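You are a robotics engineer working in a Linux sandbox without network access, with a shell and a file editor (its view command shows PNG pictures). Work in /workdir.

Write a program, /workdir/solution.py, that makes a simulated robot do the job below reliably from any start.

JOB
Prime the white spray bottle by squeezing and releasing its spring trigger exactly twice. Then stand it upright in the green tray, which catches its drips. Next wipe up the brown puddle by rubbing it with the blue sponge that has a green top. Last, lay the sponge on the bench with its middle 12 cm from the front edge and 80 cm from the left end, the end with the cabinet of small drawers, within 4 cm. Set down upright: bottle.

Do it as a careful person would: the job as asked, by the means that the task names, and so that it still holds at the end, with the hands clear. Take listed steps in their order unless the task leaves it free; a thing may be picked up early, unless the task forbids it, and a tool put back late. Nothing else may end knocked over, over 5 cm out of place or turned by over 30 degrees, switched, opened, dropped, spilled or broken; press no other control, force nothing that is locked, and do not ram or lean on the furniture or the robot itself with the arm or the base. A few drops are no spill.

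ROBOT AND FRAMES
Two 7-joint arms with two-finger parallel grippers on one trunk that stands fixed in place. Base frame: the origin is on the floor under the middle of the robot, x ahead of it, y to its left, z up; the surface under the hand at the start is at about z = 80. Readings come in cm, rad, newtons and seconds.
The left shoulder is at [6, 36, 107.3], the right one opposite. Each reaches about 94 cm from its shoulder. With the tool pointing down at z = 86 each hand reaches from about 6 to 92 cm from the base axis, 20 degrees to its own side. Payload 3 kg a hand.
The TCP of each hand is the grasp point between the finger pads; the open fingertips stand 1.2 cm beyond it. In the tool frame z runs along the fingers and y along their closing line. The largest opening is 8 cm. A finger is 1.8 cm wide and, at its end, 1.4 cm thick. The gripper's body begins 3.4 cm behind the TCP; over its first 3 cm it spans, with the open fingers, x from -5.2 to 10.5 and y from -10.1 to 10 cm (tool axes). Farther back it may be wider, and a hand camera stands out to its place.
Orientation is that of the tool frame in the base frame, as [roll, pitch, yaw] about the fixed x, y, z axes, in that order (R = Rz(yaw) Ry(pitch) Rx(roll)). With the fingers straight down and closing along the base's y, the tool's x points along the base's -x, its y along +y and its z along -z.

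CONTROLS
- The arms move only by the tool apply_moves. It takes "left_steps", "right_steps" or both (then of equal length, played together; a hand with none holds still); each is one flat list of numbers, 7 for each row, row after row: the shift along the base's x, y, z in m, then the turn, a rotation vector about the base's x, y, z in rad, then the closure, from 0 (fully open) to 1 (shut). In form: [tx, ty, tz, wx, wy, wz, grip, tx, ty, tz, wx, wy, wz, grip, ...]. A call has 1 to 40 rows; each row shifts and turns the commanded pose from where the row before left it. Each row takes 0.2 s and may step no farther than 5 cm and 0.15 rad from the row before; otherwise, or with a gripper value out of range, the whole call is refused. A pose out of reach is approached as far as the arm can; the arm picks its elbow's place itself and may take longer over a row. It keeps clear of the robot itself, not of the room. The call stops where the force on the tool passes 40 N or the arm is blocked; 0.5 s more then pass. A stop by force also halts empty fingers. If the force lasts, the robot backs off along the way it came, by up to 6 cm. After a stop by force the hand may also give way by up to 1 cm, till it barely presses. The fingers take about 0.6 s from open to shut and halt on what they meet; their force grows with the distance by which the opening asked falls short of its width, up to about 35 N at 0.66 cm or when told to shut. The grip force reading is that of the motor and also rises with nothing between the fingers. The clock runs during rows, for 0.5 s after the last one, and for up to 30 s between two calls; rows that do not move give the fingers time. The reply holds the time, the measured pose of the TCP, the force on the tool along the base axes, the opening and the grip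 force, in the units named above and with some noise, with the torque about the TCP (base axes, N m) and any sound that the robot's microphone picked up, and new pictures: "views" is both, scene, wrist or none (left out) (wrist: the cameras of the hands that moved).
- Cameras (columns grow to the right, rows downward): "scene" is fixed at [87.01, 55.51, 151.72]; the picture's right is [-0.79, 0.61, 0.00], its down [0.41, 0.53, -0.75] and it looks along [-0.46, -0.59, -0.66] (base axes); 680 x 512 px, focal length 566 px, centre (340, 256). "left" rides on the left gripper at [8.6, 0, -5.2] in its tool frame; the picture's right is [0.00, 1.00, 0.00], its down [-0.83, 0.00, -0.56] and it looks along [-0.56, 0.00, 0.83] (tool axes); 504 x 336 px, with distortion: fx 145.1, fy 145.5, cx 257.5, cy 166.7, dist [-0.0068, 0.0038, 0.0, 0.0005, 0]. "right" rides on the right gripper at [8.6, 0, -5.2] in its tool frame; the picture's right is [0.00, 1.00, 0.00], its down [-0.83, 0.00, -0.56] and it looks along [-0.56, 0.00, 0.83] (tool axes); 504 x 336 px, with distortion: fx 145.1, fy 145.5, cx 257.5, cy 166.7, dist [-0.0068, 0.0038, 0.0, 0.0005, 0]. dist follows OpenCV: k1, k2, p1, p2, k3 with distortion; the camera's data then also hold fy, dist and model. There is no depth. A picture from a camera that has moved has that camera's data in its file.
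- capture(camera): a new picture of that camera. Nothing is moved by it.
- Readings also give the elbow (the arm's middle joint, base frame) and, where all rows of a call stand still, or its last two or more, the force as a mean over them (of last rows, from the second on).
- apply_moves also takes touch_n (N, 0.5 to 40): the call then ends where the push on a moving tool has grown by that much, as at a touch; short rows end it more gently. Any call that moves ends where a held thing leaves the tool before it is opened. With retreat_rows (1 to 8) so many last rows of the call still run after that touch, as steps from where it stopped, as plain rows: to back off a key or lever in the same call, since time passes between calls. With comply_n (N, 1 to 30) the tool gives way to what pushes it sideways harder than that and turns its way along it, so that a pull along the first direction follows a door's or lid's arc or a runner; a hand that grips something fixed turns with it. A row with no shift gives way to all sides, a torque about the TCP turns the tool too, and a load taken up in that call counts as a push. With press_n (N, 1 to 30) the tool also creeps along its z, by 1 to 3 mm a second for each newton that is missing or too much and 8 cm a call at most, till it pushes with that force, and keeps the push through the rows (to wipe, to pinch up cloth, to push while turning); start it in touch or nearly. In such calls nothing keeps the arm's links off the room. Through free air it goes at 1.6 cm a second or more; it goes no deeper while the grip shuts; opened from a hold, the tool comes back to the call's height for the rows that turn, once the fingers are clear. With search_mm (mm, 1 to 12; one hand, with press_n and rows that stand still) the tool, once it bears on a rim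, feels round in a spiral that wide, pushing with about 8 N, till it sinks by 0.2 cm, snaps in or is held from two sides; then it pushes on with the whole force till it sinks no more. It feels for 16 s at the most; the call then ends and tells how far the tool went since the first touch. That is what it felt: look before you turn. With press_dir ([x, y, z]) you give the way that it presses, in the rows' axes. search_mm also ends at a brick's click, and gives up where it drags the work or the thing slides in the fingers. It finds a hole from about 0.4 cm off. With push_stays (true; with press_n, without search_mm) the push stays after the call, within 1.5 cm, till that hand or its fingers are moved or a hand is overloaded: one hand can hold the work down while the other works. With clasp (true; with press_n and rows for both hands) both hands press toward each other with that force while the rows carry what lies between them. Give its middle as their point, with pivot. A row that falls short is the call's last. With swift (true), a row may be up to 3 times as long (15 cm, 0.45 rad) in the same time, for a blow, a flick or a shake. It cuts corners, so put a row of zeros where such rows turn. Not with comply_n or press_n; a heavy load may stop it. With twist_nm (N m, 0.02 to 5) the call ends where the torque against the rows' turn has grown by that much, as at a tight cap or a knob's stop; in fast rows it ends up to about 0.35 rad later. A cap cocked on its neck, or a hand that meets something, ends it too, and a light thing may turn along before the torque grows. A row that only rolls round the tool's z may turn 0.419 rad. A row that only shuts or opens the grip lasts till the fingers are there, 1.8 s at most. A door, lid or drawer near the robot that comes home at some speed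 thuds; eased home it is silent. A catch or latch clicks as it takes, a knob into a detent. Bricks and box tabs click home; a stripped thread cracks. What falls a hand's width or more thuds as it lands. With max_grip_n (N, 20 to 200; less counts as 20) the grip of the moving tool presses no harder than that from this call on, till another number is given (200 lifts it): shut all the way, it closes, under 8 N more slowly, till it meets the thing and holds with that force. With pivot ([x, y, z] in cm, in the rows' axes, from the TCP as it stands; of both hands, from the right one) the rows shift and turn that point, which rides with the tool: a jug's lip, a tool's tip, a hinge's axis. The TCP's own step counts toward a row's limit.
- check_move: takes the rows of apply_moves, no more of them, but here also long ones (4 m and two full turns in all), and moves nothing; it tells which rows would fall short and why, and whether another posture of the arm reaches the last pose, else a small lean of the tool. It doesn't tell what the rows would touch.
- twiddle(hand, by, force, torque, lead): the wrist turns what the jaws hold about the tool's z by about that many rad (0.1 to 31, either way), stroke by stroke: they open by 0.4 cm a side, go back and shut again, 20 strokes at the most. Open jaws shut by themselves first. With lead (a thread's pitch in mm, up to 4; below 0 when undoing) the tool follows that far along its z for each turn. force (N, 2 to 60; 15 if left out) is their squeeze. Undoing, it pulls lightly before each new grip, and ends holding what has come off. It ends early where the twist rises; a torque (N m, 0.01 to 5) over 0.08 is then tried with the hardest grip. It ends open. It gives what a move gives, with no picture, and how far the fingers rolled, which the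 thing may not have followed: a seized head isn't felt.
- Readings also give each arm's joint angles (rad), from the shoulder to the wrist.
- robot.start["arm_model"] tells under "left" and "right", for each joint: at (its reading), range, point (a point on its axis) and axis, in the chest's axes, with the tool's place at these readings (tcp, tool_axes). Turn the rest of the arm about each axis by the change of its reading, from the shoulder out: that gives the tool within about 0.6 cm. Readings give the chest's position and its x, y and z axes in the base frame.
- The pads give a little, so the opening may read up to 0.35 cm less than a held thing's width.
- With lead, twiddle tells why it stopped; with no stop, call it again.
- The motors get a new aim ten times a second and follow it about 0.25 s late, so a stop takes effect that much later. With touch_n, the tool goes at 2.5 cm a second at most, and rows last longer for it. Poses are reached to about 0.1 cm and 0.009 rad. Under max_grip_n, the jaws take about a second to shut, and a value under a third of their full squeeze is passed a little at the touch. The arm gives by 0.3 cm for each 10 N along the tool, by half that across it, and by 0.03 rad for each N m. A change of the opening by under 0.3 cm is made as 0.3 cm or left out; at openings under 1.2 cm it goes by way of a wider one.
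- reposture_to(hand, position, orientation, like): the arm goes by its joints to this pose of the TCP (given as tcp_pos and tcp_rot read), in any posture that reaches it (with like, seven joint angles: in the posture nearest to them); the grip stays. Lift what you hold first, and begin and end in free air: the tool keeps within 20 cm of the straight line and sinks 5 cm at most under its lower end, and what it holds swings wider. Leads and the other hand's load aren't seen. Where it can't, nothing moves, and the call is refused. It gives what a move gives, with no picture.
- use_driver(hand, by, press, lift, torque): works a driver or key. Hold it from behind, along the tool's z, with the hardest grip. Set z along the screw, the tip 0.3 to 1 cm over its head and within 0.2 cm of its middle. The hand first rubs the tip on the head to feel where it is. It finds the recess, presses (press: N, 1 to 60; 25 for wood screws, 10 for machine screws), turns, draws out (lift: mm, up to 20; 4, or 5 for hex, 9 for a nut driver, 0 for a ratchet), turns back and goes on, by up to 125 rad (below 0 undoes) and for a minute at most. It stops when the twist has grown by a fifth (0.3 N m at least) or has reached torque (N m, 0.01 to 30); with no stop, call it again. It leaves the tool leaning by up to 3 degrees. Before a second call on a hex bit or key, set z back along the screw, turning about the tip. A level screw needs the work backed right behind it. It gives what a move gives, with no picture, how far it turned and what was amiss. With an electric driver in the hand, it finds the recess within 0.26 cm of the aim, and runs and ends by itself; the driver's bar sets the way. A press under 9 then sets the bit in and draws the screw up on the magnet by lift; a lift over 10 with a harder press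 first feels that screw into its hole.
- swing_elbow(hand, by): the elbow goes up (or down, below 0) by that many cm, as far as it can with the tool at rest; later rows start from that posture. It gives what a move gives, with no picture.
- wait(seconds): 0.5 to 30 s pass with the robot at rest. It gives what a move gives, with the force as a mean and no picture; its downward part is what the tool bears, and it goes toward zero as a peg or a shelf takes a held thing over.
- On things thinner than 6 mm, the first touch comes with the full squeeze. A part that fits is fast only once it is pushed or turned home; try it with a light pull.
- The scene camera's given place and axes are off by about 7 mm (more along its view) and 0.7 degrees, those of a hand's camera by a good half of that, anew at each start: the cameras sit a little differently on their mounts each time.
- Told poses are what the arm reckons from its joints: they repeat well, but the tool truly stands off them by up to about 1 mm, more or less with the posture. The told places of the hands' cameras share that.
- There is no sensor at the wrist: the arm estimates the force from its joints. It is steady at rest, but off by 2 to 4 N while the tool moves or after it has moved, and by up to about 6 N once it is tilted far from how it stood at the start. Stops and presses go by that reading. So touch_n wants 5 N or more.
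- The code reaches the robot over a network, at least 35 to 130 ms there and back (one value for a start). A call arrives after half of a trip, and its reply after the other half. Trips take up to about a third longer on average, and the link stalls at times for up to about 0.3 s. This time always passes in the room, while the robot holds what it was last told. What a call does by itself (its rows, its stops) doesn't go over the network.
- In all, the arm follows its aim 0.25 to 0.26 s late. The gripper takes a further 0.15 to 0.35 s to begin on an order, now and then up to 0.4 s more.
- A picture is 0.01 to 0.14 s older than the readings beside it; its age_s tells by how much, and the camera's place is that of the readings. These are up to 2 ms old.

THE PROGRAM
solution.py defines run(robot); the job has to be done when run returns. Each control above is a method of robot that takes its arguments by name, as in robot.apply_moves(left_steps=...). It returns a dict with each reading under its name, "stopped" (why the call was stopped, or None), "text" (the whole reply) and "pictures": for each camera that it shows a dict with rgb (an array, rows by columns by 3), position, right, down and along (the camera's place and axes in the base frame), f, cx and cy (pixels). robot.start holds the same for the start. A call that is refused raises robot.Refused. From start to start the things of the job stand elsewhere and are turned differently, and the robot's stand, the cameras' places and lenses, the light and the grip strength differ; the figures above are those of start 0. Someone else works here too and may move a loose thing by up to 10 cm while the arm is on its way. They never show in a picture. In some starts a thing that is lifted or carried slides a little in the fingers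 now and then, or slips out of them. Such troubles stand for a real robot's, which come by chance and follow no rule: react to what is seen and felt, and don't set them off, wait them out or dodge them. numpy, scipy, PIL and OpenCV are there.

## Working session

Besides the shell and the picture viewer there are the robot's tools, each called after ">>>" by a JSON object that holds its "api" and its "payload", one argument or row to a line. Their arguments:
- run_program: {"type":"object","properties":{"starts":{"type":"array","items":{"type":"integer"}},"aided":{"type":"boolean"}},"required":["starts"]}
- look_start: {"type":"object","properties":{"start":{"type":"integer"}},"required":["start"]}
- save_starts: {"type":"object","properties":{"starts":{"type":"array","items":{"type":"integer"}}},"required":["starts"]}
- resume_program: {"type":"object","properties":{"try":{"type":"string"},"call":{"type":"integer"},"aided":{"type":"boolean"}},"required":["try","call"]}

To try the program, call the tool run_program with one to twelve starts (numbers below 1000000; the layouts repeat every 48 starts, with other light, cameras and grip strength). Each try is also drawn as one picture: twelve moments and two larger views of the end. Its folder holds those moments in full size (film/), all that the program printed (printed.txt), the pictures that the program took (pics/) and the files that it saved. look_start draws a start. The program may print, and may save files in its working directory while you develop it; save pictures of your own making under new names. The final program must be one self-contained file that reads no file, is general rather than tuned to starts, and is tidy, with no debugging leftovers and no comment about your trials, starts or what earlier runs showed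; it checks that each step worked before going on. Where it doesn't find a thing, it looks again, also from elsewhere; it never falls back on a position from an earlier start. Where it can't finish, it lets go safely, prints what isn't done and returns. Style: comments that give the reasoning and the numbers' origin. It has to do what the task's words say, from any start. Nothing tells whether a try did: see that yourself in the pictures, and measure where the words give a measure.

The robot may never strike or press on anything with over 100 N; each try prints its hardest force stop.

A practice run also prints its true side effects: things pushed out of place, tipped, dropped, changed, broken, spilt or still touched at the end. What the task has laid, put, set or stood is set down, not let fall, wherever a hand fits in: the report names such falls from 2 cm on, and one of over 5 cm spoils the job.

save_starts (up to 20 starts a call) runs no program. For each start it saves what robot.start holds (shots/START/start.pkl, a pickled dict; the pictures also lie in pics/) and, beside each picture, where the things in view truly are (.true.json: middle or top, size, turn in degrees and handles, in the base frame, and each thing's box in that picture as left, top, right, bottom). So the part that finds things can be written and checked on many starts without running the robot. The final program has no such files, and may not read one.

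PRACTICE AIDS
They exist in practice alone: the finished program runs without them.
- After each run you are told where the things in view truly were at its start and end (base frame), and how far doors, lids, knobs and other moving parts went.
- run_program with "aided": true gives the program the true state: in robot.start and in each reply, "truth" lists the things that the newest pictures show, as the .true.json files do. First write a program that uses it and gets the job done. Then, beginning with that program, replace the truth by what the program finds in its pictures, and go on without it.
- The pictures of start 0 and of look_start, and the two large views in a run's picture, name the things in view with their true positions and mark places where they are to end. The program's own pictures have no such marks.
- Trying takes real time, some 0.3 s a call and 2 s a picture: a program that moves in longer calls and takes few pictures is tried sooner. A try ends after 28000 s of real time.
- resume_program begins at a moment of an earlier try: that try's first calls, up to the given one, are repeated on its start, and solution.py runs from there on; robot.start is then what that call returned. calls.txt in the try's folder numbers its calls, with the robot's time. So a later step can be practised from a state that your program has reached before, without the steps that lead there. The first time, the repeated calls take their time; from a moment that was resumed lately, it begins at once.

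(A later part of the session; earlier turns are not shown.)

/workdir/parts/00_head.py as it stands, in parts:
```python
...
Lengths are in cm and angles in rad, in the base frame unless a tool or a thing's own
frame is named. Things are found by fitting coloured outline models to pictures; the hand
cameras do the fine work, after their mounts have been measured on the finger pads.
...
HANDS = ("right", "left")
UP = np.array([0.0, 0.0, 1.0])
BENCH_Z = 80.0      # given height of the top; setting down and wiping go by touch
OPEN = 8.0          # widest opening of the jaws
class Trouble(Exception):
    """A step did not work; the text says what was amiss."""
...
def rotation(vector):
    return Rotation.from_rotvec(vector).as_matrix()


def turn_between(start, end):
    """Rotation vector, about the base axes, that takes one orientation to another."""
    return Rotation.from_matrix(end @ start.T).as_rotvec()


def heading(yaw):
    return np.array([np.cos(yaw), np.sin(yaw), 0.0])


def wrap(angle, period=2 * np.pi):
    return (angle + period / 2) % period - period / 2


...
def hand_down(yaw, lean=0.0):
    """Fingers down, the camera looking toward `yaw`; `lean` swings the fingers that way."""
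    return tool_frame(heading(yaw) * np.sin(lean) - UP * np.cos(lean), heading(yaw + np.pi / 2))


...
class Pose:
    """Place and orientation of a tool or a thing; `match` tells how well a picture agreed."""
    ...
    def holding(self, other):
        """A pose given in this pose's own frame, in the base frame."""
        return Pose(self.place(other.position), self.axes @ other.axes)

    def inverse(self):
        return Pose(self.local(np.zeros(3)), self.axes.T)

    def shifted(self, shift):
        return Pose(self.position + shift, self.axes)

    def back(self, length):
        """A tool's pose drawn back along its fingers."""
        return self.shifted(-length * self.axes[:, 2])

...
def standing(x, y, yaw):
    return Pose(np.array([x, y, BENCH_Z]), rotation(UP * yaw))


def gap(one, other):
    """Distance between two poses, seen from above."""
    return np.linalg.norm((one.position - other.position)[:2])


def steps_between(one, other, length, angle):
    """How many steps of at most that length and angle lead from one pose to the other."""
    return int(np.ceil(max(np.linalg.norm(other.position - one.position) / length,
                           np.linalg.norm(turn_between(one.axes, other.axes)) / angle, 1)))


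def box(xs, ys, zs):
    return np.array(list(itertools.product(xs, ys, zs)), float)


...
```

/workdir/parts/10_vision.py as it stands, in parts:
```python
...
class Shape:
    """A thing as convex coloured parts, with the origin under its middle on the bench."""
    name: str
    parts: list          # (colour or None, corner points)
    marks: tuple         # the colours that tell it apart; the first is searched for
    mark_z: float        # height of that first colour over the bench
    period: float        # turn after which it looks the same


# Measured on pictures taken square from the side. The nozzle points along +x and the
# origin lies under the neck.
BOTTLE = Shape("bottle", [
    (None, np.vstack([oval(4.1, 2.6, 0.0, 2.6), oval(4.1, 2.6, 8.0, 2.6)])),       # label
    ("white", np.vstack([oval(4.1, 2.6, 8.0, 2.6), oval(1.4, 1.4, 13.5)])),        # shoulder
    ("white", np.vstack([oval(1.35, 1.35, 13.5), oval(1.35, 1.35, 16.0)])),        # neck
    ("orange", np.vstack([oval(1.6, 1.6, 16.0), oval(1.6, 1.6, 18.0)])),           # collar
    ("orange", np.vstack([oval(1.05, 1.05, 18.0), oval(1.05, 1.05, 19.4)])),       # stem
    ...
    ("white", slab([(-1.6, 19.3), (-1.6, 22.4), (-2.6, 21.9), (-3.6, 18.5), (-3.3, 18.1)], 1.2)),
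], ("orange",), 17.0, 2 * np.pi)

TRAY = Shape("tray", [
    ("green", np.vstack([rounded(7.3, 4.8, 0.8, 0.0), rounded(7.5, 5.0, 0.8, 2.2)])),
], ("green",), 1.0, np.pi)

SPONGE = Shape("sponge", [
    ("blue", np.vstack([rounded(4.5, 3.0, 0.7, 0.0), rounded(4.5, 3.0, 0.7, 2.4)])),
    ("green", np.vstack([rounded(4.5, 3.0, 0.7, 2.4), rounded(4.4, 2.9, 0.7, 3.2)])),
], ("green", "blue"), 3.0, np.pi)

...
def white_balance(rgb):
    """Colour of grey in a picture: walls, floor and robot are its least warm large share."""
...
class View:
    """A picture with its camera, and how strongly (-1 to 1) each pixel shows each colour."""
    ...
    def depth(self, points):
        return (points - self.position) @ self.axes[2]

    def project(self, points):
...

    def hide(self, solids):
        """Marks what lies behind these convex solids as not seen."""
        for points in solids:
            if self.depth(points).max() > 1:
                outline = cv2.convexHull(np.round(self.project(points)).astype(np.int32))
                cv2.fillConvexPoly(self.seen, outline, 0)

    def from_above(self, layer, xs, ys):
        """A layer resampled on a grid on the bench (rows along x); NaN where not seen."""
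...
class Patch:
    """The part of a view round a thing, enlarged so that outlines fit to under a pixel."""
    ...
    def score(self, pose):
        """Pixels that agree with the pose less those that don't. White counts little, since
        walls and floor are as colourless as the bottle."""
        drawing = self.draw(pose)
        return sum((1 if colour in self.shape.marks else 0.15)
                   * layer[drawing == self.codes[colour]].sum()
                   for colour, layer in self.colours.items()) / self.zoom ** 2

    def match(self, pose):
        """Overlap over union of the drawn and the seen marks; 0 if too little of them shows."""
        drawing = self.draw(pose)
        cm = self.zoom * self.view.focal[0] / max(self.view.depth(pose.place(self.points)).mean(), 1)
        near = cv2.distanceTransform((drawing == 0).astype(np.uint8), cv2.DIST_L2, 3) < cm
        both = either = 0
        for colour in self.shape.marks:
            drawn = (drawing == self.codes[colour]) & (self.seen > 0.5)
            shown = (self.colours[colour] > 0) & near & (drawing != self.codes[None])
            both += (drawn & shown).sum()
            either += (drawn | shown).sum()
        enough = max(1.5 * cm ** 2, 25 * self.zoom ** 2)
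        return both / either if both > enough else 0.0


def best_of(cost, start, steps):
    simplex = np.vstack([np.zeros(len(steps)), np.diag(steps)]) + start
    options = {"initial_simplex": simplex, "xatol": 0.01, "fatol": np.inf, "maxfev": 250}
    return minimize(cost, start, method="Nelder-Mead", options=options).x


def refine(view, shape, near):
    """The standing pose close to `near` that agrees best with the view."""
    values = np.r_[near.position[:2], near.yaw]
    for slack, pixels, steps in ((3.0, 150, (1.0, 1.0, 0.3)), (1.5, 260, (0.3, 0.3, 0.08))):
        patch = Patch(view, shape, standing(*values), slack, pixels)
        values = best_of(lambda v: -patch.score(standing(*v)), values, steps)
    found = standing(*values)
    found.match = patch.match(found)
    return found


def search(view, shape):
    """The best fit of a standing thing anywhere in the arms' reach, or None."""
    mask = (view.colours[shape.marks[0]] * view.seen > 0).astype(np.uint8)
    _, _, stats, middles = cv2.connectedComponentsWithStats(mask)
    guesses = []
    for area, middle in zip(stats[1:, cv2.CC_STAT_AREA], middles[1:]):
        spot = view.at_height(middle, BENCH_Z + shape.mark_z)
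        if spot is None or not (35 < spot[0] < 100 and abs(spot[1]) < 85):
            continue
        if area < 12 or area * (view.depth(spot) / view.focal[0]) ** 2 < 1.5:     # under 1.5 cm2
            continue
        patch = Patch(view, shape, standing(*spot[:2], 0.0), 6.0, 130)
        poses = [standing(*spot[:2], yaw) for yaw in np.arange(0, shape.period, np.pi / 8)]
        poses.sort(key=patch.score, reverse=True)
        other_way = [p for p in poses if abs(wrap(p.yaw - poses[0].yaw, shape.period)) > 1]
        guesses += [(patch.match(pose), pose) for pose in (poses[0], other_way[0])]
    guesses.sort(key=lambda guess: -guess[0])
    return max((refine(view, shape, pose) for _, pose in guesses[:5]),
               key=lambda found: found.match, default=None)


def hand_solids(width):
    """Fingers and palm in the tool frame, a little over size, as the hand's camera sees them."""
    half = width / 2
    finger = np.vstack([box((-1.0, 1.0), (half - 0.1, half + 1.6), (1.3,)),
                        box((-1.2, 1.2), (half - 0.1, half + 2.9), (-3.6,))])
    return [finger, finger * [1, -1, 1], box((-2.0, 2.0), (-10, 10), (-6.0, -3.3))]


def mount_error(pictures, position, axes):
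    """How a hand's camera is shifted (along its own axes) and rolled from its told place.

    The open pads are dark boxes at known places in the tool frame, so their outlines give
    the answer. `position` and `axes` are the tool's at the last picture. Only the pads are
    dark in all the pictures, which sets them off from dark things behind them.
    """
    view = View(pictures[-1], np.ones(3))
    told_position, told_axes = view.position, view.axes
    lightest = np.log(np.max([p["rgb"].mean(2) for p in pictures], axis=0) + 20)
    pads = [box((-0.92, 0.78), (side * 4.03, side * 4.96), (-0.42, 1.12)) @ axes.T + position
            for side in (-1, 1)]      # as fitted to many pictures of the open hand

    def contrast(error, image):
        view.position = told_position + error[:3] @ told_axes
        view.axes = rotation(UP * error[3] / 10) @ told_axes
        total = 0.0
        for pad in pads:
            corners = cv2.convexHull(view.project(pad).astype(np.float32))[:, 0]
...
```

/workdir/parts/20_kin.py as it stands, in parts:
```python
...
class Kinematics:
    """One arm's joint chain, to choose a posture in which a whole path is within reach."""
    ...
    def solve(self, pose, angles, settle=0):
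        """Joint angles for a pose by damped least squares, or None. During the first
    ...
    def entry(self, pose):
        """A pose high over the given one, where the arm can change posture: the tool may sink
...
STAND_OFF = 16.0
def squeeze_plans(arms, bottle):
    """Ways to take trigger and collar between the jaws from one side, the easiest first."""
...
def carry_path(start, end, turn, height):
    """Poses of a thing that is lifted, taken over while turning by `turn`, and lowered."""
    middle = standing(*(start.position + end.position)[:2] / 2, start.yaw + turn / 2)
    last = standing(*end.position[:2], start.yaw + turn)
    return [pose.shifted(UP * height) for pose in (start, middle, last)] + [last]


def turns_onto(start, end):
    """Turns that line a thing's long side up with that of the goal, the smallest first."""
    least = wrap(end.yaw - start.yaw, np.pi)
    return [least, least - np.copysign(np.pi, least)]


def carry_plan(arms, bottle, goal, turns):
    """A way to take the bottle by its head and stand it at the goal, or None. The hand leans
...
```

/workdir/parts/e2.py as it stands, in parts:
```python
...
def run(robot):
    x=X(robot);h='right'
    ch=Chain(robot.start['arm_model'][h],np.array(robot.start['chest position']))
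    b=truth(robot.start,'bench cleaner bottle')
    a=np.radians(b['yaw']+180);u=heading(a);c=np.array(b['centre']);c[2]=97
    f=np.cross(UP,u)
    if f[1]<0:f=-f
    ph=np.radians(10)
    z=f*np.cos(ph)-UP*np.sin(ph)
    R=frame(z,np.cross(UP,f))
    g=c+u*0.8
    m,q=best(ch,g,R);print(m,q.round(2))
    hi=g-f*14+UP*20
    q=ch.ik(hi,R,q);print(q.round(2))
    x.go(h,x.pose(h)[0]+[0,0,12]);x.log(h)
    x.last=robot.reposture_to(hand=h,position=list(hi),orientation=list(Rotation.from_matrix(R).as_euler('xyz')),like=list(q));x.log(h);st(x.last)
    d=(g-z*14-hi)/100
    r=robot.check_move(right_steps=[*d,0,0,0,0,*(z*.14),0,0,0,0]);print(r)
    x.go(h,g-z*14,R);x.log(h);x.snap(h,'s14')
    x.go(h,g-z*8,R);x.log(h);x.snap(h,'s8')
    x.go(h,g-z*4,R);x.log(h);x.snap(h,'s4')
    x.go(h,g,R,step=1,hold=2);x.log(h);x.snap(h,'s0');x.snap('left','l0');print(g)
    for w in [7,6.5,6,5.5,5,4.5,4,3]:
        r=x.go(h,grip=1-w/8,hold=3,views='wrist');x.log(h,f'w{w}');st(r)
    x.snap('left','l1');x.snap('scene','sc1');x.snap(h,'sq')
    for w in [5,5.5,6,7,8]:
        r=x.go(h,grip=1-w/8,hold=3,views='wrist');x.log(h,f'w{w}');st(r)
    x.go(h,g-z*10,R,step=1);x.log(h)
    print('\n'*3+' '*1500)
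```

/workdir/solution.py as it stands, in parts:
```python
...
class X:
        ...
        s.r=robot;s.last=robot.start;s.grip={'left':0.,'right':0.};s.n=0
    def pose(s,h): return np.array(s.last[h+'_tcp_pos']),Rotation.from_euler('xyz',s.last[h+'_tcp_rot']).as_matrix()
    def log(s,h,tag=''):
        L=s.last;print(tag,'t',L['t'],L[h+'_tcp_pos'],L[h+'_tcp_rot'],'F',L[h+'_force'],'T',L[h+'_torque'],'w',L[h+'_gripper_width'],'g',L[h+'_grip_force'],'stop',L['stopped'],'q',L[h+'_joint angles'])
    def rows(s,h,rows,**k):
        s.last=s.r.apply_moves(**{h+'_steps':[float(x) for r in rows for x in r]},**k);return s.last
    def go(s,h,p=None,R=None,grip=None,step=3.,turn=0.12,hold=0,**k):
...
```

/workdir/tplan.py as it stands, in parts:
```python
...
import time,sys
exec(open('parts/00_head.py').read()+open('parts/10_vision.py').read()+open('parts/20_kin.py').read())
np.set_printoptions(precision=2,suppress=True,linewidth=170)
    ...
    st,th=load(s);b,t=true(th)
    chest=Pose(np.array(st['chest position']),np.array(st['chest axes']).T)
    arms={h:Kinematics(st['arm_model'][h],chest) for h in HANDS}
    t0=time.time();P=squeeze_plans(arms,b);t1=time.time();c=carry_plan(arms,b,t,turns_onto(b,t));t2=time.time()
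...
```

```bash
cd /workdir; python3 - <<'E'
s=open('parts/10_vision.py').read()
s=s.replace('''    def hide(self, solids):''','''    def shows(self, points):
        """The share of these points that lies in the picture and is not hidden."""
        seen = map_coordinates(self.seen, self.project(points).T[::-1], order=0)
        return np.mean(seen * (self.depth(points) > 1))

    def hide(self, solids):''')
s=s.replace('''    period: float        # turn after which it looks the same
''','''    period: float        # turn after which it looks the same
    least_match: float   # a true fit overlaps better than this, other things worse

    def solids(self, pose):
        return [pose.place(points) for _, points in self.parts]

    def marked(self):
        return np.vstack([points for colour, points in self.parts if colour in self.marks])
''')
s=s.replace('17.0, 2 * np.pi)','17.0, 2 * np.pi, 0.55)').replace('1.0, np.pi)','1.0, np.pi, 0.7)').replace('3.0, np.pi)','3.0, np.pi, 0.7)')
s=s.replace('''        enough = max(1.5''','''        if "white" in self.colours and self.colours["white"][drawing == self.codes["white"]].sum() < 0:
            return 0.0
        enough = max(1.5''')
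a=s.index('def refine(');b=s.index('def search(')
s=s[:a]+'''def on_bench(values):
    """How a standing thing can differ from a guess: two shifts and a turn."""
    return Pose(np.array([values[0], values[1], 0.0]), rotation(UP * values[2]))


def in_jaws(values):
    """How the held bottle can: it slides in the plane of the pads and swings about them."""
    swing, pads = rotation([0, values[2] / 3, 0]), UP * 20
    return Pose(np.array([values[0], 0.0, values[1]]) + pads - swing @ pads, swing)


def refine(view, shape, pose, freedom=on_bench):
    """The pose close to the given one that agrees best with the view."""
    for slack, pixels, steps in ((3.0, 150, (1.0, 1.0, 0.3)), (1.5, 260, (0.3, 0.3, 0.08))):
        patch = Patch(view, shape, pose, slack, pixels)
        change = best_of(lambda v: -patch.score(pose.holding(freedom(v))), np.zeros(3), steps)
        pose = pose.holding(freedom(change))
    pose.match = patch.match(pose)
    return pose


'''+s[b:]
s=s.replace('''    """The best fit of a standing thing anywhere in the arms' reach, or None."""''','''    """A standing thing, if it is well in view anywhere in the arms' reach, else None."""''')
s=s.replace('''    return max((refine(view, shape, pose) for _, pose in guesses[:5]),
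               key=lambda found: found.match, default=None)
''','''    fits = [refine(view, shape, pose) for _, pose in guesses[:5]]
    fits = [fit for fit in fits
            if fit.match > shape.least_match and view.shows(fit.place(shape.marked())) > 0.6]
    return max(fits, key=lambda fit: fit.match, default=None)


def track(view, shape, pose):
    """A thing's present pose in a view: where it was expected or elsewhere, else None."""
    fit = refine(view, shape, pose)
    if fit.match > shape.least_match + 0.1 and gap(fit, pose) < 1.5:
        return fit
    fits = [fit] if fit.match > shape.least_match else []
    return max(filter(None, [*fits, search(view, shape)]), key=lambda f: f.match, default=None)


def brown_patches(view, xs, ys):
    """Brown wet patches within a grid on the bench, each as the points that it covers."""
    brown = (view.from_above(view.warmth, xs, ys) > 0.28) & (view.from_above(view.greenness, xs, ys) > -0.12)
    count, labels = cv2.connectedComponents(brown.astype(np.uint8))
    cells = (np.nonzero(labels == n) for n in range(1, count))
    return [np.column_stack([xs[rows], ys[columns]]) for rows, columns in cells]


def wood_edge(warmth, across, along):
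    """The straight line at which grey turns to wood as `across` grows, as (place at along = 0,
    slope), or None. `warmth` has a row for each value of `across`."""
    rise = np.zeros_like(warmth)
    smooth = cv2.blur(warmth.clip(-0.05, 0.2), (1, 1))
    rise[2:-2] = np.nan_to_num(smooth[4:] + smooth[3:-1] - smooth[1:-3] - smooth[:-4]) / 2
    best = (0.03, None)     # wood is about 0.1 warmer than floor and wall; part may be hidden
    rows = np.arange(len(across))[:, None]
    for slope in np.linspace(-0.15, 0.15, 61):
        lines = rows + slope * (along - along.mean()) / (across[1] - across[0])
        columns = np.broadcast_to(np.arange(len(along)), lines.shape)
        strength = map_coordinates(rise, [lines, columns], order=1).mean(1)
        if strength.max() > best[0]:
            best = (strength.max(), (across[strength.argmax()] - slope * along.mean(), slope))
    return best[1]


def bench_corner(view):
    """The bench's front left corner, with x pointing to its back and y to its left, or None."""
    xs, ys = np.arange(35, 80, 0.4), np.arange(view.position[1], view.position[1] + 35, 0.5)
    front = wood_edge(view.from_above(view.warmth, xs, ys), xs, ys)
    if front is None:
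        return None
    # The end is sought along the first 20 cm behind the front edge, which are bare.
    xs = front[0] + front[1] * ys[-1] + np.arange(2, 20, 0.5)
    ys = np.arange(ys[0] + 80, ys[0], -0.4)
    end = wood_edge(view.from_above(view.warmth, xs, ys).T, ys, xs)
    if end is None:
        return None
    y = end[0] + end[1] * xs.mean()
    return standing(front[0] + front[1] * y, y, -np.arctan(front[1]))
''')
s=s.replace('''    smooth = cv2.blur(warmth.clip(-0.05, 0.2), (1, 1))
    rise[2:-2] = np.nan_to_num(smooth[4:] + smooth[3:-1] - smooth[1:-3] - smooth[:-4]) / 2''','''    tame = warmth.clip(-0.02, 0.16)     # so that no coloured thing outweighs the wood
    rise[2:-2] = np.nan_to_num(tame[4:] + tame[3:-1] - tame[1:-3] - tame[:-4]) / 2''')
open('parts/10_vision.py','w').write(s)
E
cat > parts/30_robot.py <<'E'
# ------------------------------------------------------------------------------- robot

def posed(x, y, z, yaw, lean=0.0):
    return Pose(np.array([x, y, z], float), hand_down(yaw, lean))


HIGH = BENCH_Z + 40
PARKED = {"right": posed(42, -58, HIGH, 0), "left": posed(42, 58, HIGH, 0)}
# From each of these a hand's camera takes in some 60 by 140 cm of the bench.
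VANTAGES = {
    "right": [posed(65, -22, HIGH, 0), posed(56, -42, HIGH, 0.7), posed(56, 0, HIGH, -0.6)],
    "left": [posed(60, 20, HIGH, 0), posed(56, 0, HIGH, 0.6), posed(56, 42, HIGH, -0.7)],
}
CORNER_VANTAGES = [posed(60, 72, HIGH, np.pi / 2, 0.25), posed(54, 80, HIGH, 1.3, 0.35)]


class Body:
    """The robot's controls in terms of poses, with a check on each move."""

    def __init__(self, robot):
        self.robot = robot
        self.state = robot.start
        chest = Pose(np.array(self.state["chest position"]), np.array(self.state["chest axes"]).T)
        self.arms = {hand: Kinematics(self.state["arm_model"][hand], chest) for hand in HANDS}
        self.grey = {name: white_balance(p["rgb"]) for name, p in self.state["pictures"].items()}
        self.mounts = {}
        self.closure = dict.fromkeys(HANDS, 0.0)
        self.clicks = 0

    def pose(self, hand):
        return Pose(np.array(self.state[hand + "_tcp_pos"]),
                    Rotation.from_euler("xyz", self.state[hand + "_tcp_rot"]).as_matrix())

    def angles(self, hand):
        return np.array(self.state[hand + "_joint angles"])

    def width(self, hand):
        return self.state[hand + "_gripper_width"]

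    def squeeze_force(self, hand):
        return self.state[hand + "_grip_force"]

    def call(self, control, **arguments):
        """Runs a control and returns why it stopped, or None."""
        try:
            self.state = getattr(self.robot, control)(**arguments)
        except self.robot.Refused as refusal:
            raise Trouble(f"{control} was refused: {refusal}") from refusal
        self.clicks += "click" in str(self.state.get("heard", ""))
        return self.state["stopped"]

    def play(self, hand, rows, **options):
        """Plays rows of (shift in cm, turn) with the grip as it is."""
        for first in range(0, len(rows), 40):
            steps = [float(value) for row in rows[first:first + 40]
                     for value in (*row[:3] / 100, *row[3:], self.closure[hand])]
            stopped = self.call("apply_moves", **{hand + "_steps": steps}, **options)
            if stopped:
                return stopped
        return None

    def rows_to(self, hand, target, speed):
        """A straight move that starts and ends softly; its peak speed is `speed` cm/s."""
        now = self.pose(hand)
        count = steps_between(now, target, speed * 0.2 * 2 / np.pi, 0.09)
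        shares = np.diff(1 - np.cos(np.linspace(0, np.pi, count + 1))) / 2
        whole = np.r_[target.position - now.position, turn_between(now.axes, target.axes)]
        return np.outer(shares, whole)

    def at(self, hand, target, slack=0.4):
        return steps_between(self.pose(hand), target, slack, slack / 10) == 1

    def move(self, hand, target, speed=20.0):
        """Goes straight to a pose through free air."""
        for _ in range(2):
            stopped = self.play(hand, np.vstack([self.rows_to(hand, target, speed), np.zeros(6)]))
            if stopped:
                raise Trouble(f"the {hand} hand was {stopped}")
            if self.at(hand, target):
                return
        if not self.at(hand, target, 1.0):
            raise Trouble(f"the {hand} hand can't reach its place")

    def feel(self, hand, target, force=6.0):
        """Creeps toward a pose; True if it met something. The force reading is off by up to
        4 N in motion, so a touch counts only if a second try gets no farther."""
        for attempt in range(4):
            before = self.pose(hand).position
            if not self.play(hand, self.rows_to(hand, target, 4.0), touch_n=force):
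                return False
            if attempt and np.linalg.norm(self.pose(hand).position - before) < 0.25:
                break
        return True

    def grip(self, hand, width):
        """Sets the opening. A yielding thing can end the call early, so a wait follows."""
        self.closure[hand] = 1 - width / OPEN
        self.play(hand, np.zeros((3, 6)))
        self.call("wait", seconds=0.5)

    def rise(self, hand):
        """Up to the height at which nothing on the bench is in the way."""
        now = self.pose(hand)
        if now.position[2] < HIGH - 3:
            if now.position[2] < BENCH_Z + 25:
                self.move(hand, now.shifted(UP * (BENCH_Z + 26 - now.position[2])))
            self.move(hand, self.arms[hand].entry(now))

    def travel(self, hand, target, angles=None):
        """Takes the empty hand to a high pose, in the given or else the plainest posture."""
        if angles is None:
            seed = np.array([0, 0, 0, 2.0, 0, 1.1, 0])
            angles = self.arms[hand].solve(target, seed, settle=10)
            angles = seed if angles is None else angles
        if self.at(hand, target, 1.0) and np.abs(self.angles(hand) - angles).max() < 0.5:
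            return
        self.rise(hand)
        stopped = self.call("reposture_to", hand=hand, position=target.position.tolist(),
                            orientation=Rotation.from_matrix(target.axes).as_euler("xyz").tolist(),
                            like=angles.tolist())
        if stopped or not self.at(hand, target, 2.0):
            raise Trouble(f"the {hand} arm did not get into its posture")

    def take_turn(self, hand):
        """Parks the other arm, so that this one has the bench to itself."""
        other = HANDS[1 - HANDS.index(hand)]
        self.travel(other, PARKED[other])

    def picture(self, camera):
        return self.robot.capture(camera=camera)["pictures"][camera]

    def look(self, camera):
        """A new view; in a hand's view the hand itself counts as not seen."""
        view = View(self.picture(camera), self.grey[camera], self.mounts.get(camera, np.zeros(4)))
        if camera in HANDS:
            view.hide(self.pose(camera).place(solid) for solid in hand_solids(self.width(camera)))
        return view

    def calibrate(self, hand):
        """Measures the camera's mount, from pictures with different things behind the pads."""
        pictures = [self.robot.start["pictures"][hand]]
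        for place in (PARKED[hand], *VANTAGES[hand]):
            if len(pictures) > 1:
                self.take_turn(hand)
            self.travel(hand, place)
            pictures.append(self.picture(hand))
            error = mount_error(pictures, self.pose(hand))
            if error is not None:
                self.mounts[hand] = error
                return
        print(f"The {hand} camera's mount could not be measured; its told place is used.")


E
cat > parts/40_job.py <<'E'
# --------------------------------------------------------------------------------- job

STROKES = 2
TRIES = 5               # for each step, before it is given up
TRAY_FLOOR = 0.3        # over the bench
TRAY_INSIDE = np.array([6.8, 4.3])      # half length and half width of that floor
SPONGE_PLACE = np.array([12.0, -80.0, 0.0])     # from the bench's front left corner
SPONGE_GRIP_Z = 2.2     # the fingertips then stay 1 cm over the bench
SPONGE_SQUEEZED = 2.8   # foam squashed this far holds well and keeps a broad underside
WIPE_FORCE = 6.0


def stands_in(bottle, tray):
    foot = tray.local(bottle.place(BOTTLE.parts[0][1]))[:, :2]
    return bool((np.abs(foot) < TRAY_INSIDE + 0.3).all())


def hand_clearance(poses, bottle):
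    """Room between the upright bottle and a hand that points down, low over the bench."""
    # Discs (x, y, radius) that cover the hand's body, its wrist and its camera.
    discs = np.array([[0, -7.5, 3.5], [0, 7.5, 3.5], [0, 0, 7.0], [8.5, 0, 2.5]])
    centres = np.array([pose.place(discs * [1, 1, 0]) for pose in poses])
    return (np.linalg.norm((centres - bottle.position)[..., :2], axis=-1) - discs[:, 2]).min() - 6


def rubbing_path(spots, yaw):
    """Places for the sponge's middle that rub to and fro over all the spots. The strokes run
    across the sponge, in lanes at most 4 cm apart, less than half of its length."""
    frame = standing(0, 0, yaw)
    local = spots @ frame.axes[:2, :2]
    middle, half = (local.max(0) + local.min(0)) / 2, np.ptp(local, axis=0) / 2
    spread, stroke = max(half[0] - 2.0, 0.0), max(half[1], 3.0)
    lanes = np.linspace(-spread, spread, 1 + int(np.ceil(spread / 2)))
    corners = [(0, 0)] + [(lane, side * stroke) for lane in lanes for side in (-1, 1, -1)] + [(0, 0)]
    return [frame.place([*(middle + corner), 0]) for corner in corners]


class Job(Body):
    """The task's steps. Each looks at the bench afresh, so it can simply be run again."""

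    def __init__(self, robot):
        super().__init__(robot)
        self.strokes = 0
        self.bottle = None      # where these were last seen
        self.tray = None
        self.corner = None
        self.puddle = None      # all of it, as first seen
        self.wet = None         # what is left of it
        self.holder = None      # the hand that holds something low over the bench

    # ------------------------------------------------------------------------- looking

    def find(self, shape, hand):
        """Looks for a thing from one vantage after another, then with the other hand."""
        for looker in sorted(HANDS, key=lambda other: other != hand):
            self.take_turn(looker)
            for vantage in VANTAGES[looker]:
                self.travel(looker, vantage)
                found = search(self.look_past_bottle(looker, shape), shape)
                if found:
                    return found
        raise Trouble(f"the {shape.name} is not to be seen")

    def look_past_bottle(self, hand, shape=None):
        """A view in which the bottle, with its green label and orange parts, is left out."""
        view = self.look(hand)
        if shape is not BOTTLE and self.bottle:
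            view.hide(BOTTLE.solids(self.bottle))
        return view

    def follow(self, shape, hand, expected, slack):
        """Looks again from close by: someone may have moved the thing meanwhile."""
        found = track(self.look_past_bottle(hand, shape), shape, expected)
        if not found:
            raise Trouble(f"the {shape.name} is not where it was")
        turned = wrap(found.yaw - expected.yaw, shape.period)
        if gap(found, expected) > slack or abs(turned) > 0.35:
            raise Trouble(f"the {shape.name} has been moved")
        return standing(*found.position[:2], expected.yaw + turned)

    def get_ready(self):
        for hand in HANDS:
            self.rise(hand)
        for hand in HANDS:
            if hand not in self.mounts:
                self.calibrate(hand)

    # -------------------------------------------------------------------------- bottle

    def prime(self):
        while self.strokes < STROKES:
            self.bottle = self.find(BOTTLE, "right")
            plans = squeeze_plans(self.arms, self.bottle)
            if plans and plans[0].merit > 0.3:
                self.pump(plans[0])
            else:
                self.restage(lambda pose: any(p.merit > 0.5 for p in squeeze_plans(self.arms, pose)))

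    def pump(self, plan):
        """Works the trigger of the standing bottle by shutting the jaws on trigger and collar."""
        hand = plan.hand
        self.take_turn(hand)
        self.travel(hand, plan.entry, plan.angles)
        for distance, slack in ((STAND_OFF, 3.0), (8.0, 1.5), (4.0, 1.0)):
            self.move(hand, self.bottle.holding(plan.grip).back(distance))
            self.bottle = self.follow(BOTTLE, hand, self.bottle, slack)
        try:
            self.move(hand, self.bottle.holding(plan.grip).back(4.0))
            if self.feel(hand, self.bottle.holding(plan.grip), 5.0):
                raise Trouble("the fingers met something beside the trigger")
            while self.strokes < STROKES:
                self.stroke(hand)
        finally:
            self.grip(hand, OPEN)
            self.move(hand, self.pose(hand).back(10.0), speed=10.0)

    def stroke(self, hand):
        """One squeeze and release. Trigger and collar span 6.3 cm at rest and 5.3 cm at the
        stop, where the pump clicks; without the trigger the jaws would close much farther."""
        clicks = self.clicks
        self.grip(hand, 0.0)
        at_stop = 4.9 < self.width(hand) < 5.6
        self.grip(hand, OPEN)
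        if self.clicks == clicks and not at_stop:
            raise Trouble("the trigger was not pulled home")
        self.strokes += 1

    def restage(self, handy):
        """Turns the bottle, or brings it nearer, so that it stands in a way that is `handy`."""
        bottle = self.bottle
        others = [self.find(TRAY, "right"), self.find(SPONGE, "left")]
        for nearer, turn in itertools.product((0, 6, 12), (0.0, 0.6, -0.6, 1.2, -1.2)):
            goal = standing(bottle.position[0] - nearer, bottle.position[1], bottle.yaw + turn)
            # 13 cm is the tray's half diagonal plus the bottle's half width.
            free = nearer == 0 or (goal.position[0] > 66 and all(gap(goal, o) > 13 for o in others))
            plan = free and handy(goal) and carry_plan(self.arms, bottle, goal, [turn])
            if plan:
                self.pick_bottle(plan)
                self.carry_bottle(plan, goal, 1.5)
                self.set_bottle_down(plan.hand, 0.0)
                return
        raise Trouble("the bottle stands out of reach")

    def pick_bottle(self, plan):
        hand = plan.hand
        self.take_turn(hand)
        self.travel(hand, plan.entry, plan.angles)
        # Seen from a little aside, the collar and the trigger show under the head.
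        for distance, aside, slack in ((10.0, 5.0, 3.0), (5.0, 4.0, 1.5)):
            over = self.bottle.holding(plan.grip).back(distance)
            inward = np.sign(over.local(self.arms[hand].shoulder)[1]) * over.axes[:, 1]
            self.move(hand, over.shifted(aside * inward))
            self.bottle = self.follow(BOTTLE, hand, self.bottle, slack)
        grasp = self.bottle.holding(plan.grip)
        self.move(hand, grasp.back(5.0))
        if self.feel(hand, grasp):
            raise Trouble("the fingers met something over the bottle")
        self.grip(hand, 0.0)
        self.holder = hand
        self.check_bottle_held(hand)

    def check_bottle_held(self, hand):
        if not 1.9 < self.width(hand) < 2.9:       # the head is 2.4 cm wide
            raise Trouble("the bottle is not in the fingers")

    def held_bottle(self, plan):
        """Where the bottle hangs now; it may have slid or swung in the fingers."""
        self.check_bottle_held(plan.hand)
        expected = self.pose(plan.hand).holding(plan.grip.inverse())
        seen = refine(self.look(plan.hand), BOTTLE, expected, in_jaws)
        self.bottle = seen if seen.match > BOTTLE.least_match else expected
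        plan.grip = self.bottle.inverse().holding(self.pose(plan.hand))
        return self.bottle

    def carry_bottle(self, plan, goal, height):
        """Takes the held bottle over a goal, slowly and no higher than needed."""
        for step in carry_path(self.bottle, goal, plan.turn, height)[:-1]:
            self.move(plan.hand, step.holding(plan.grip), speed=10.0)
            self.held_bottle(plan)

    def set_bottle_down(self, hand, floor):
        hang = self.bottle.position[2] - BENCH_Z - floor
        start = self.pose(hand)
        if not self.feel(hand, start.shifted(-UP * (hang + 1.0))):
            raise Trouble("the bottle found nothing to stand on")
        self.bottle = standing(*self.bottle.position[:2], self.bottle.yaw)
        self.let_go()

    def let_go(self):
        hand, self.holder = self.holder, None
        self.grip(hand, OPEN)
        self.move(hand, self.pose(hand).shifted(UP * 5.0), speed=10.0)

    def stand_in_tray(self):
        for _ in range(TRIES):
            self.bottle = self.find(BOTTLE, "right")
            self.tray = self.find(TRAY, "right")
            if stands_in(self.bottle, self.tray):
                return
            plan = carry_plan(self.arms, self.bottle, self.tray, turns_onto(self.bottle, self.tray))
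            if not plan:
                self.restage(lambda pose: carry_plan(self.arms, pose, self.tray, turns_onto(pose, self.tray)))
                continue
            self.pick_bottle(plan)
            # The rim is 2.2 cm high.
            self.carry_bottle(plan, self.tray, 3.8)
            self.centre_over_tray(plan)
            self.set_bottle_down(plan.hand, TRAY_FLOOR)
        raise Trouble("the bottle does not stand in the tray")

    def centre_over_tray(self, plan):
        for _ in range(4):
            tray = track(self.look_past_bottle(plan.hand), TRAY, self.tray)
            if not tray:
                raise Trouble("the tray is not where it was")
            self.tray = tray
            plan.turn = turns_onto(self.bottle, tray)[0]
            if gap(self.bottle, tray) < 0.5 and abs(plan.turn) < 0.15:
                return
            goal = standing(*tray.position[:2], self.bottle.yaw + plan.turn).shifted(UP * 3.8)
            self.move(plan.hand, goal.holding(plan.grip), speed=10.0)
            self.held_bottle(plan)
        raise Trouble("the bottle could not be brought over the tray")

    # -------------------------------------------------------------------------- sponge

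    def measure_bench(self):
        self.take_turn("left")
        for vantage in CORNER_VANTAGES:
            self.travel("left", vantage)
            self.corner = bench_corner(self.look("left"))
            if self.corner:
                return
        raise Trouble("the bench's corner is not to be seen")

    def find_puddle(self):
        """The largest brown patch on the bare front 30 cm of the bench, with its splashes."""
        xs, ys = self.corner.position[0] + np.arange(0, 30, 0.25), np.arange(-45, 70, 0.25)
        for vantage in VANTAGES["left"]:
            self.travel("left", vantage)
            patches = brown_patches(self.look_past_bottle("left"), xs, ys)
            largest = max(patches, key=len, default=[])
            if len(largest) * 0.25 ** 2 > 8:        # cm2; leads and stains are smaller
                spots = np.vstack(patches)
                self.puddle = self.wet = spots[np.linalg.norm(spots - largest.mean(0), axis=1) < 8]
                return
        raise Trouble("the puddle is not to be seen")

    def wet_spots(self, hand):
        """What is left of the puddle in a new view, or None if the place is not in view."""
        view = self.look_past_bottle(hand)
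        if view.shows(np.column_stack([self.puddle, np.full(len(self.puddle), BENCH_Z)])) < 0.97:
            return None
        xs, ys = (np.arange(low - 4, high + 4, 0.15) for low, high in zip(self.puddle.min(0), self.puddle.max(0)))
        patches = [patch for patch in brown_patches(view, xs, ys) if len(patch) >= 4]
        return np.vstack([np.empty((0, 2)), *patches])

    def handy_yaws(self, place, yaws):
        """Those headings of the left hand, pointing down at a place, that its wrist allows."""
        arm = self.arms["left"]
        outward = np.arctan2(*(place - arm.shoulder)[1::-1])
        # The last joint reads about the hand's heading less that of the arm.
        yaws = [outward + wrap(yaw - outward + 0.8) - 0.8 for yaw in yaws]
        return [yaw for yaw in yaws if arm.low[6] + 0.4 < yaw - outward < arm.high[6] - 0.4]

    def pick_sponge(self):
        """Takes the sponge across its width; returns the hand's heading."""
        hand = "left"
        sponge = self.find(SPONGE, hand)
        self.take_turn(hand)
        grasps = {yaw: Pose(sponge.position + UP * SPONGE_GRIP_Z, hand_down(yaw))
                  for yaw in self.handy_yaws(sponge.position, [sponge.yaw, sponge.yaw + np.pi])}
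        yaw = max(grasps, key=lambda y: min(hand_clearance([grasps[y]], self.bottle), 3) - abs(y + 0.4))
        grip = sponge.inverse().holding(grasps[yaw])
        self.travel(hand, self.arms[hand].entry(grasps[yaw]))
        for distance, slack in ((14.0, 3.0), (4.5, 1.5)):
            self.move(hand, sponge.holding(grip).back(distance))
            sponge = self.follow(SPONGE, hand, sponge, slack)
        self.move(hand, sponge.holding(grip).back(4.5))
        if self.feel(hand, sponge.holding(grip)):
            raise Trouble("the fingers met something over the sponge")
        self.grip(hand, SPONGE_SQUEEZED)
        self.holder = hand
        self.check_sponge_held()
        return yaw

    def check_sponge_held(self):
        if self.squeeze_force("left") < 3.0:        # empty jaws at this opening read about 0
            raise Trouble("the sponge is not in the fingers")

    def carry_sponge(self, place, yaw_now, yaw):
        """Lifts the sponge 2.5 cm, enough for the flat things about, and takes it over a place."""
        start = self.pose("left").position
        for share in (0.0, 0.5, 1.0):
            x, y = (start + share * (place - start))[:2]
            height = BENCH_Z + SPONGE_GRIP_Z + 2.5
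            self.move("left", posed(x, y, height, yaw_now + share * (yaw - yaw_now)), speed=12.0)
            self.check_sponge_held()

    def lower_sponge(self):
        now = self.pose("left")
        self.feel("left", now.shifted(UP * (BENCH_Z + SPONGE_GRIP_Z - 0.4 - now.position[2])), 5.0)

    def rub(self, yaw_now):
        """Rubs over what is wet, with the hand turned so that it stays clear of the bottle."""
        def merit(yaw):
            poses = [Pose(place, hand_down(yaw)) for place in rubbing_path(self.wet, yaw)]
            return min(hand_clearance(poses, self.bottle), 3) - 0.2 * abs(yaw - yaw_now)

        middle = np.r_[self.wet.mean(0), BENCH_Z]
        yaw = max(self.handy_yaws(middle, yaw_now + np.arange(12) * np.pi / 6), key=merit)
        path = rubbing_path(self.wet, yaw)
        self.carry_sponge(path[0], yaw_now, yaw)
        self.lower_sponge()
        rows = []
        for one, other in itertools.pairwise(path):
            count = int(np.linalg.norm(other - one) / 1.6) + 1      # up to 8 cm/s
            rows += [np.r_[(other - one) / count, 0, 0, 0]] * count
        for _ in range(2):
            stopped = self.play("left", rows, press_n=WIPE_FORCE)
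            self.check_sponge_held()
            if stopped:
                raise Trouble(f"the rubbing was {stopped}")
        return yaw

    def wipe(self):
        if not self.corner:
            self.measure_bench()
        if self.puddle is None:
            self.find_puddle()
        if not len(self.wet):
            return
        yaw = self.pick_sponge()
        for _ in range(TRIES):
            yaw = self.rub(yaw)
            # From the left of it, the camera sees the whole place past the sponge.
            aside = np.r_[self.puddle.mean(0) + [3, 14], BENCH_Z]
            self.carry_sponge(aside, yaw, 0.0)
            yaw = 0.0
            left_over = self.wet_spots("left")
            if left_over is not None:
                self.wet = left_over
            if not len(self.wet):
                return
        raise Trouble("some of the puddle is left")

    def lay_sponge(self):
        goal = Pose(self.corner.place(SPONGE_PLACE), np.eye(3))
        for _ in range(TRIES):
            yaw = 0.0 if self.holder else self.pick_sponge()
            self.carry_sponge(goal.position, yaw, yaw)
            self.lower_sponge()
            self.let_go()
            # Half of the allowed 4 cm is left for the error of seeing.
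            if gap(self.find(SPONGE, "left"), goal) < 2.0:
                return
        raise Trouble("the sponge does not lie in its place")

    # ------------------------------------------------------------------------ the whole

    def recover(self):
        """Sets down whatever is held and gets the hands clear."""
        if self.holder:
            now = self.pose(self.holder)
            if self.width(self.holder) > 1.0 and self.squeeze_force(self.holder) > 3.0:
                self.feel(self.holder, now.shifted(-UP * min(5.0, now.position[2] - BENCH_Z - 1.8)))
            self.let_go()
        for hand in HANDS:
            self.rise(hand)

    def attempt(self, step):
        """Runs a step until it works; False if it never does."""
        for _ in range(TRIES):
            try:
                step()
                return True
            except Trouble as trouble:
                print(f"{step.__name__}: {trouble}")
                try:
                    self.recover()
                except Trouble as further:
                    print(f"while letting go: {further}")
        return False


def run(robot):
    job = Job(robot)
    steps = [job.get_ready, job.prime, job.stand_in_tray, job.wipe, job.lay_sponge]
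    for n, step in enumerate(steps):
        if not job.attempt(step):
            print("Not done:", ", ".join(left.__name__ for left in steps[n:]))
            return
    print("Done.")
E
python3 - <<'E'
s=open('/workdir/parts/10_vision.py').read()
s=s.replace('def mount_error(pictures, position, axes):','def mount_error(pictures, tool):').replace("`position` and `axes` are the tool's at the last picture.","`tool` is the hand's pose at the last picture.")
s=s.replace('''box((-0.92, 0.78), (side * 4.03, side * 4.96), (-0.42, 1.12)) @ axes.T + position''','''tool.place(box((-0.92, 0.78), (side * 4.03, side * 4.96), (-0.42, 1.12)))''')
open('/workdir/parts/10_vision.py','w').write(s)
E
cat > parts/90_dev.py <<'E'


# ---- development wrapper
import pickle as _pk, traceback as _tb, sys as _sys, time as _time
_log=open('log.txt','w')
_print=print
def L(*a): _log.write(' '.join(str(x) for x in a)+'\n');_log.flush()
def print(*a): _print(*a);L('PRINT',*a)
np.set_printoptions(precision=2,suppress=True,linewidth=200)
_T={}
def _true(name):
    T=_T.get('t')
    if not T: return None
    if isinstance(T,dict):T=T.get('things',T)
    key={'bottle':'bench cleaner bottle','tray':'passed parts tray','sponge':'sponge'}[name]
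    for t in T:
        if t['name']==key and ('centre' in t or 'top' in t):
            c=np.array(t.get('centre') or t['top'],float)
            if name=='bottle':
                a=np.radians(t['yaw']+180);c=c-.85*heading(a);c[2]-=11.25;return c,a,t['tilt']
            c[2]=80
            return c,(np.radians(t['yaw']) if 'yaw' in t else None),t.get('top_z')
class _R:
    def __init__(s,r): s.r=r;s.start=r.start;s.Refused=r.Refused;s.n=0
    def __getattr__(s,k):
        def f(**a):
            s.n+=1
            r=getattr(s.r,k)(**a)
            if r.get('truth'):_T['t']=r['truth']
            st=[x.name for x in _tb.extract_stack()[:-1] if x.name not in('call','play','attempt','run','_run','<module>','picture')][-3:]
            if k=='capture':
                _T['pic']=s.n
                _pk.dump(dict(pic=r['pictures'][a['camera']],cam=a['camera'],truth=r.get('truth'),state={q:v for q,v in _T['job'].state.items() if q not in('pictures','truth')},mount=_T['job'].mounts.get(a['camera']),grey=_T['job'].grey[a['camera']],st=st),open(f'p{s.n:03d}.pkl','wb'))
            else:
                h=a.get('hand') or ('left' if 'left_steps' in a else 'right' if 'right_steps' in a else _T.get('h','right'));_T['h']=h
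                L(s.n,r['t'],'/'.join(st),k[:5],h[0],r[h+'_tcp_pos'],'F',r[h+'_force'],'w',r[h+'_gripper_width'],'g',r[h+'_grip_force'],r.get('heard') or '',(r['stopped'] or '')[:90])
            return r
        return f
def _wrap(fn,label):
    def g(view,shape,*a,**k):
        _T['d']=_T.get('d',0)+1
        try: f=fn(view,shape,*a,**k)
        finally: _T['d']-=1
        if _T['d']==0:
            t=_true(shape.name.split()[-1])
            L('   ',label,_T.get('pic'),shape.name,f and (f'{f.position} yaw {np.degrees(f.yaw):.0f} tilt {np.degrees(np.arccos(min(1,f.axes[2,2]))):.0f} m {f.match:.2f}'),
              '' if not t else f'TRUE {t[0]} {t[2]}'+(f' ERR {f.position-t[0]} '+(f'{np.degrees(wrap(f.yaw-t[1],shape.period)):.0f}' if t[1] is not None else '') if f else ''))
        return f
    return g
search=_wrap(search,'search');track=_wrap(track,'track');refine=_wrap(refine,'refine')
_init=Job.__init__
def _i(s,r): _init(s,r);_T['job']=s
Job.__init__=_i
_ws=Job.wet_spots
def _w(s,*a,**k):
    r=_ws(s,*a,**k);L('    wet',_T.get('pic'),None if r is None else (len(r),r.mean(0) if len(r) else ''));return r
Job.wet_spots=_w
_run=run
def run(robot):
    t=_time.process_time()
    try: _run(_R(robot))
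    finally:
        j=_T['job'];L('mounts',j.mounts,'corner',j.corner and (j.corner.position,j.corner.yaw),'clicks',j.clicks,'strokes',j.strokes,'puddle',None if j.puddle is None else (j.puddle.min(0),j.puddle.max(0)),'cpu',_time.process_time()-t)
E
cat > build.sh <<'E'
cd /workdir
cat parts/00_head.py parts/10_vision.py parts/20_kin.py parts/30_robot.py parts/40_job.py > solution.py
[ "$1" = dev ] && cat parts/90_dev.py >> solution.py
python3 -m py_compile solution.py
E
sh build.sh dev
```

```text
(no output)
```

>>> {"api": "run_program", "payload": {
  "starts": [3],
  "aided": true
}}

```text
start 3: the program ran to its end; ended at 167 s after 103 calls; force stops 0; side effects: sprayer tipped; sprayer on the floor; sprayer was dropped, not set down; sponge was laid on the spill, not wiped over it; picture: runs/007_start3/film.png
truly, at the start (base frame, cm): bench cleaner bottle trigger middle [64.5, -13.6, 98.0], turned to -0.0 degrees (shut 0.0, open 20.0); bench cleaner bottle middle [67.0, -11.8, 91.2], turned 36.0 degrees; passed parts tray top [73.0, -36.9, 80.3], turned 4.0 degrees; sponge middle [70.5, 13.9, 81.6]; workbench front strip top [67.5, 15.0, 80.0], turned -90.0 degrees; passed parts tray middle [73.0, -36.9, 81.1], turned 4.0 degrees; splitter board middle [86.5, -7.5, 80.4], turned -102.0 degrees; power bank middle [86.1, 18.7, 80.7], turned -85.0 degrees; splitter board middle [94.0, -15.0, 80.4], turned -82.0 degrees; soldering iron middle [97.3, -38.0, 84.0], turned -90.0 degrees; cable tie middle [86.6, 6.5, 80.2], turned 91.0 degrees
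truly, at the end (base frame, cm): bench cleaner bottle middle [10.4, -63.2, 2.2], turned 98.0 degrees; passed parts tray top [73.0, -36.9, 80.3], turned 4.0 degrees; sponge middle [70.5, 13.9, 81.6]; workbench front strip top [67.5, 15.0, 80.0], turned -90.0 degrees
truly, parts that move: bench cleaner bottle trigger turns from 0 (shut) to 20 (open) degrees: -0 at the start, -0 to 20 on the way, -0 at the end
stand_in_tray: the bottle is not to be seen
stand_in_tray: the bottle is not to be seen
stand_in_tray: the bottle is not to be seen
stand_in_tray: the bottle is not to be seen
stand_in_tray: the bottle is not to be seen
Not done: stand_in_tray, wipe, lay_sponge
```

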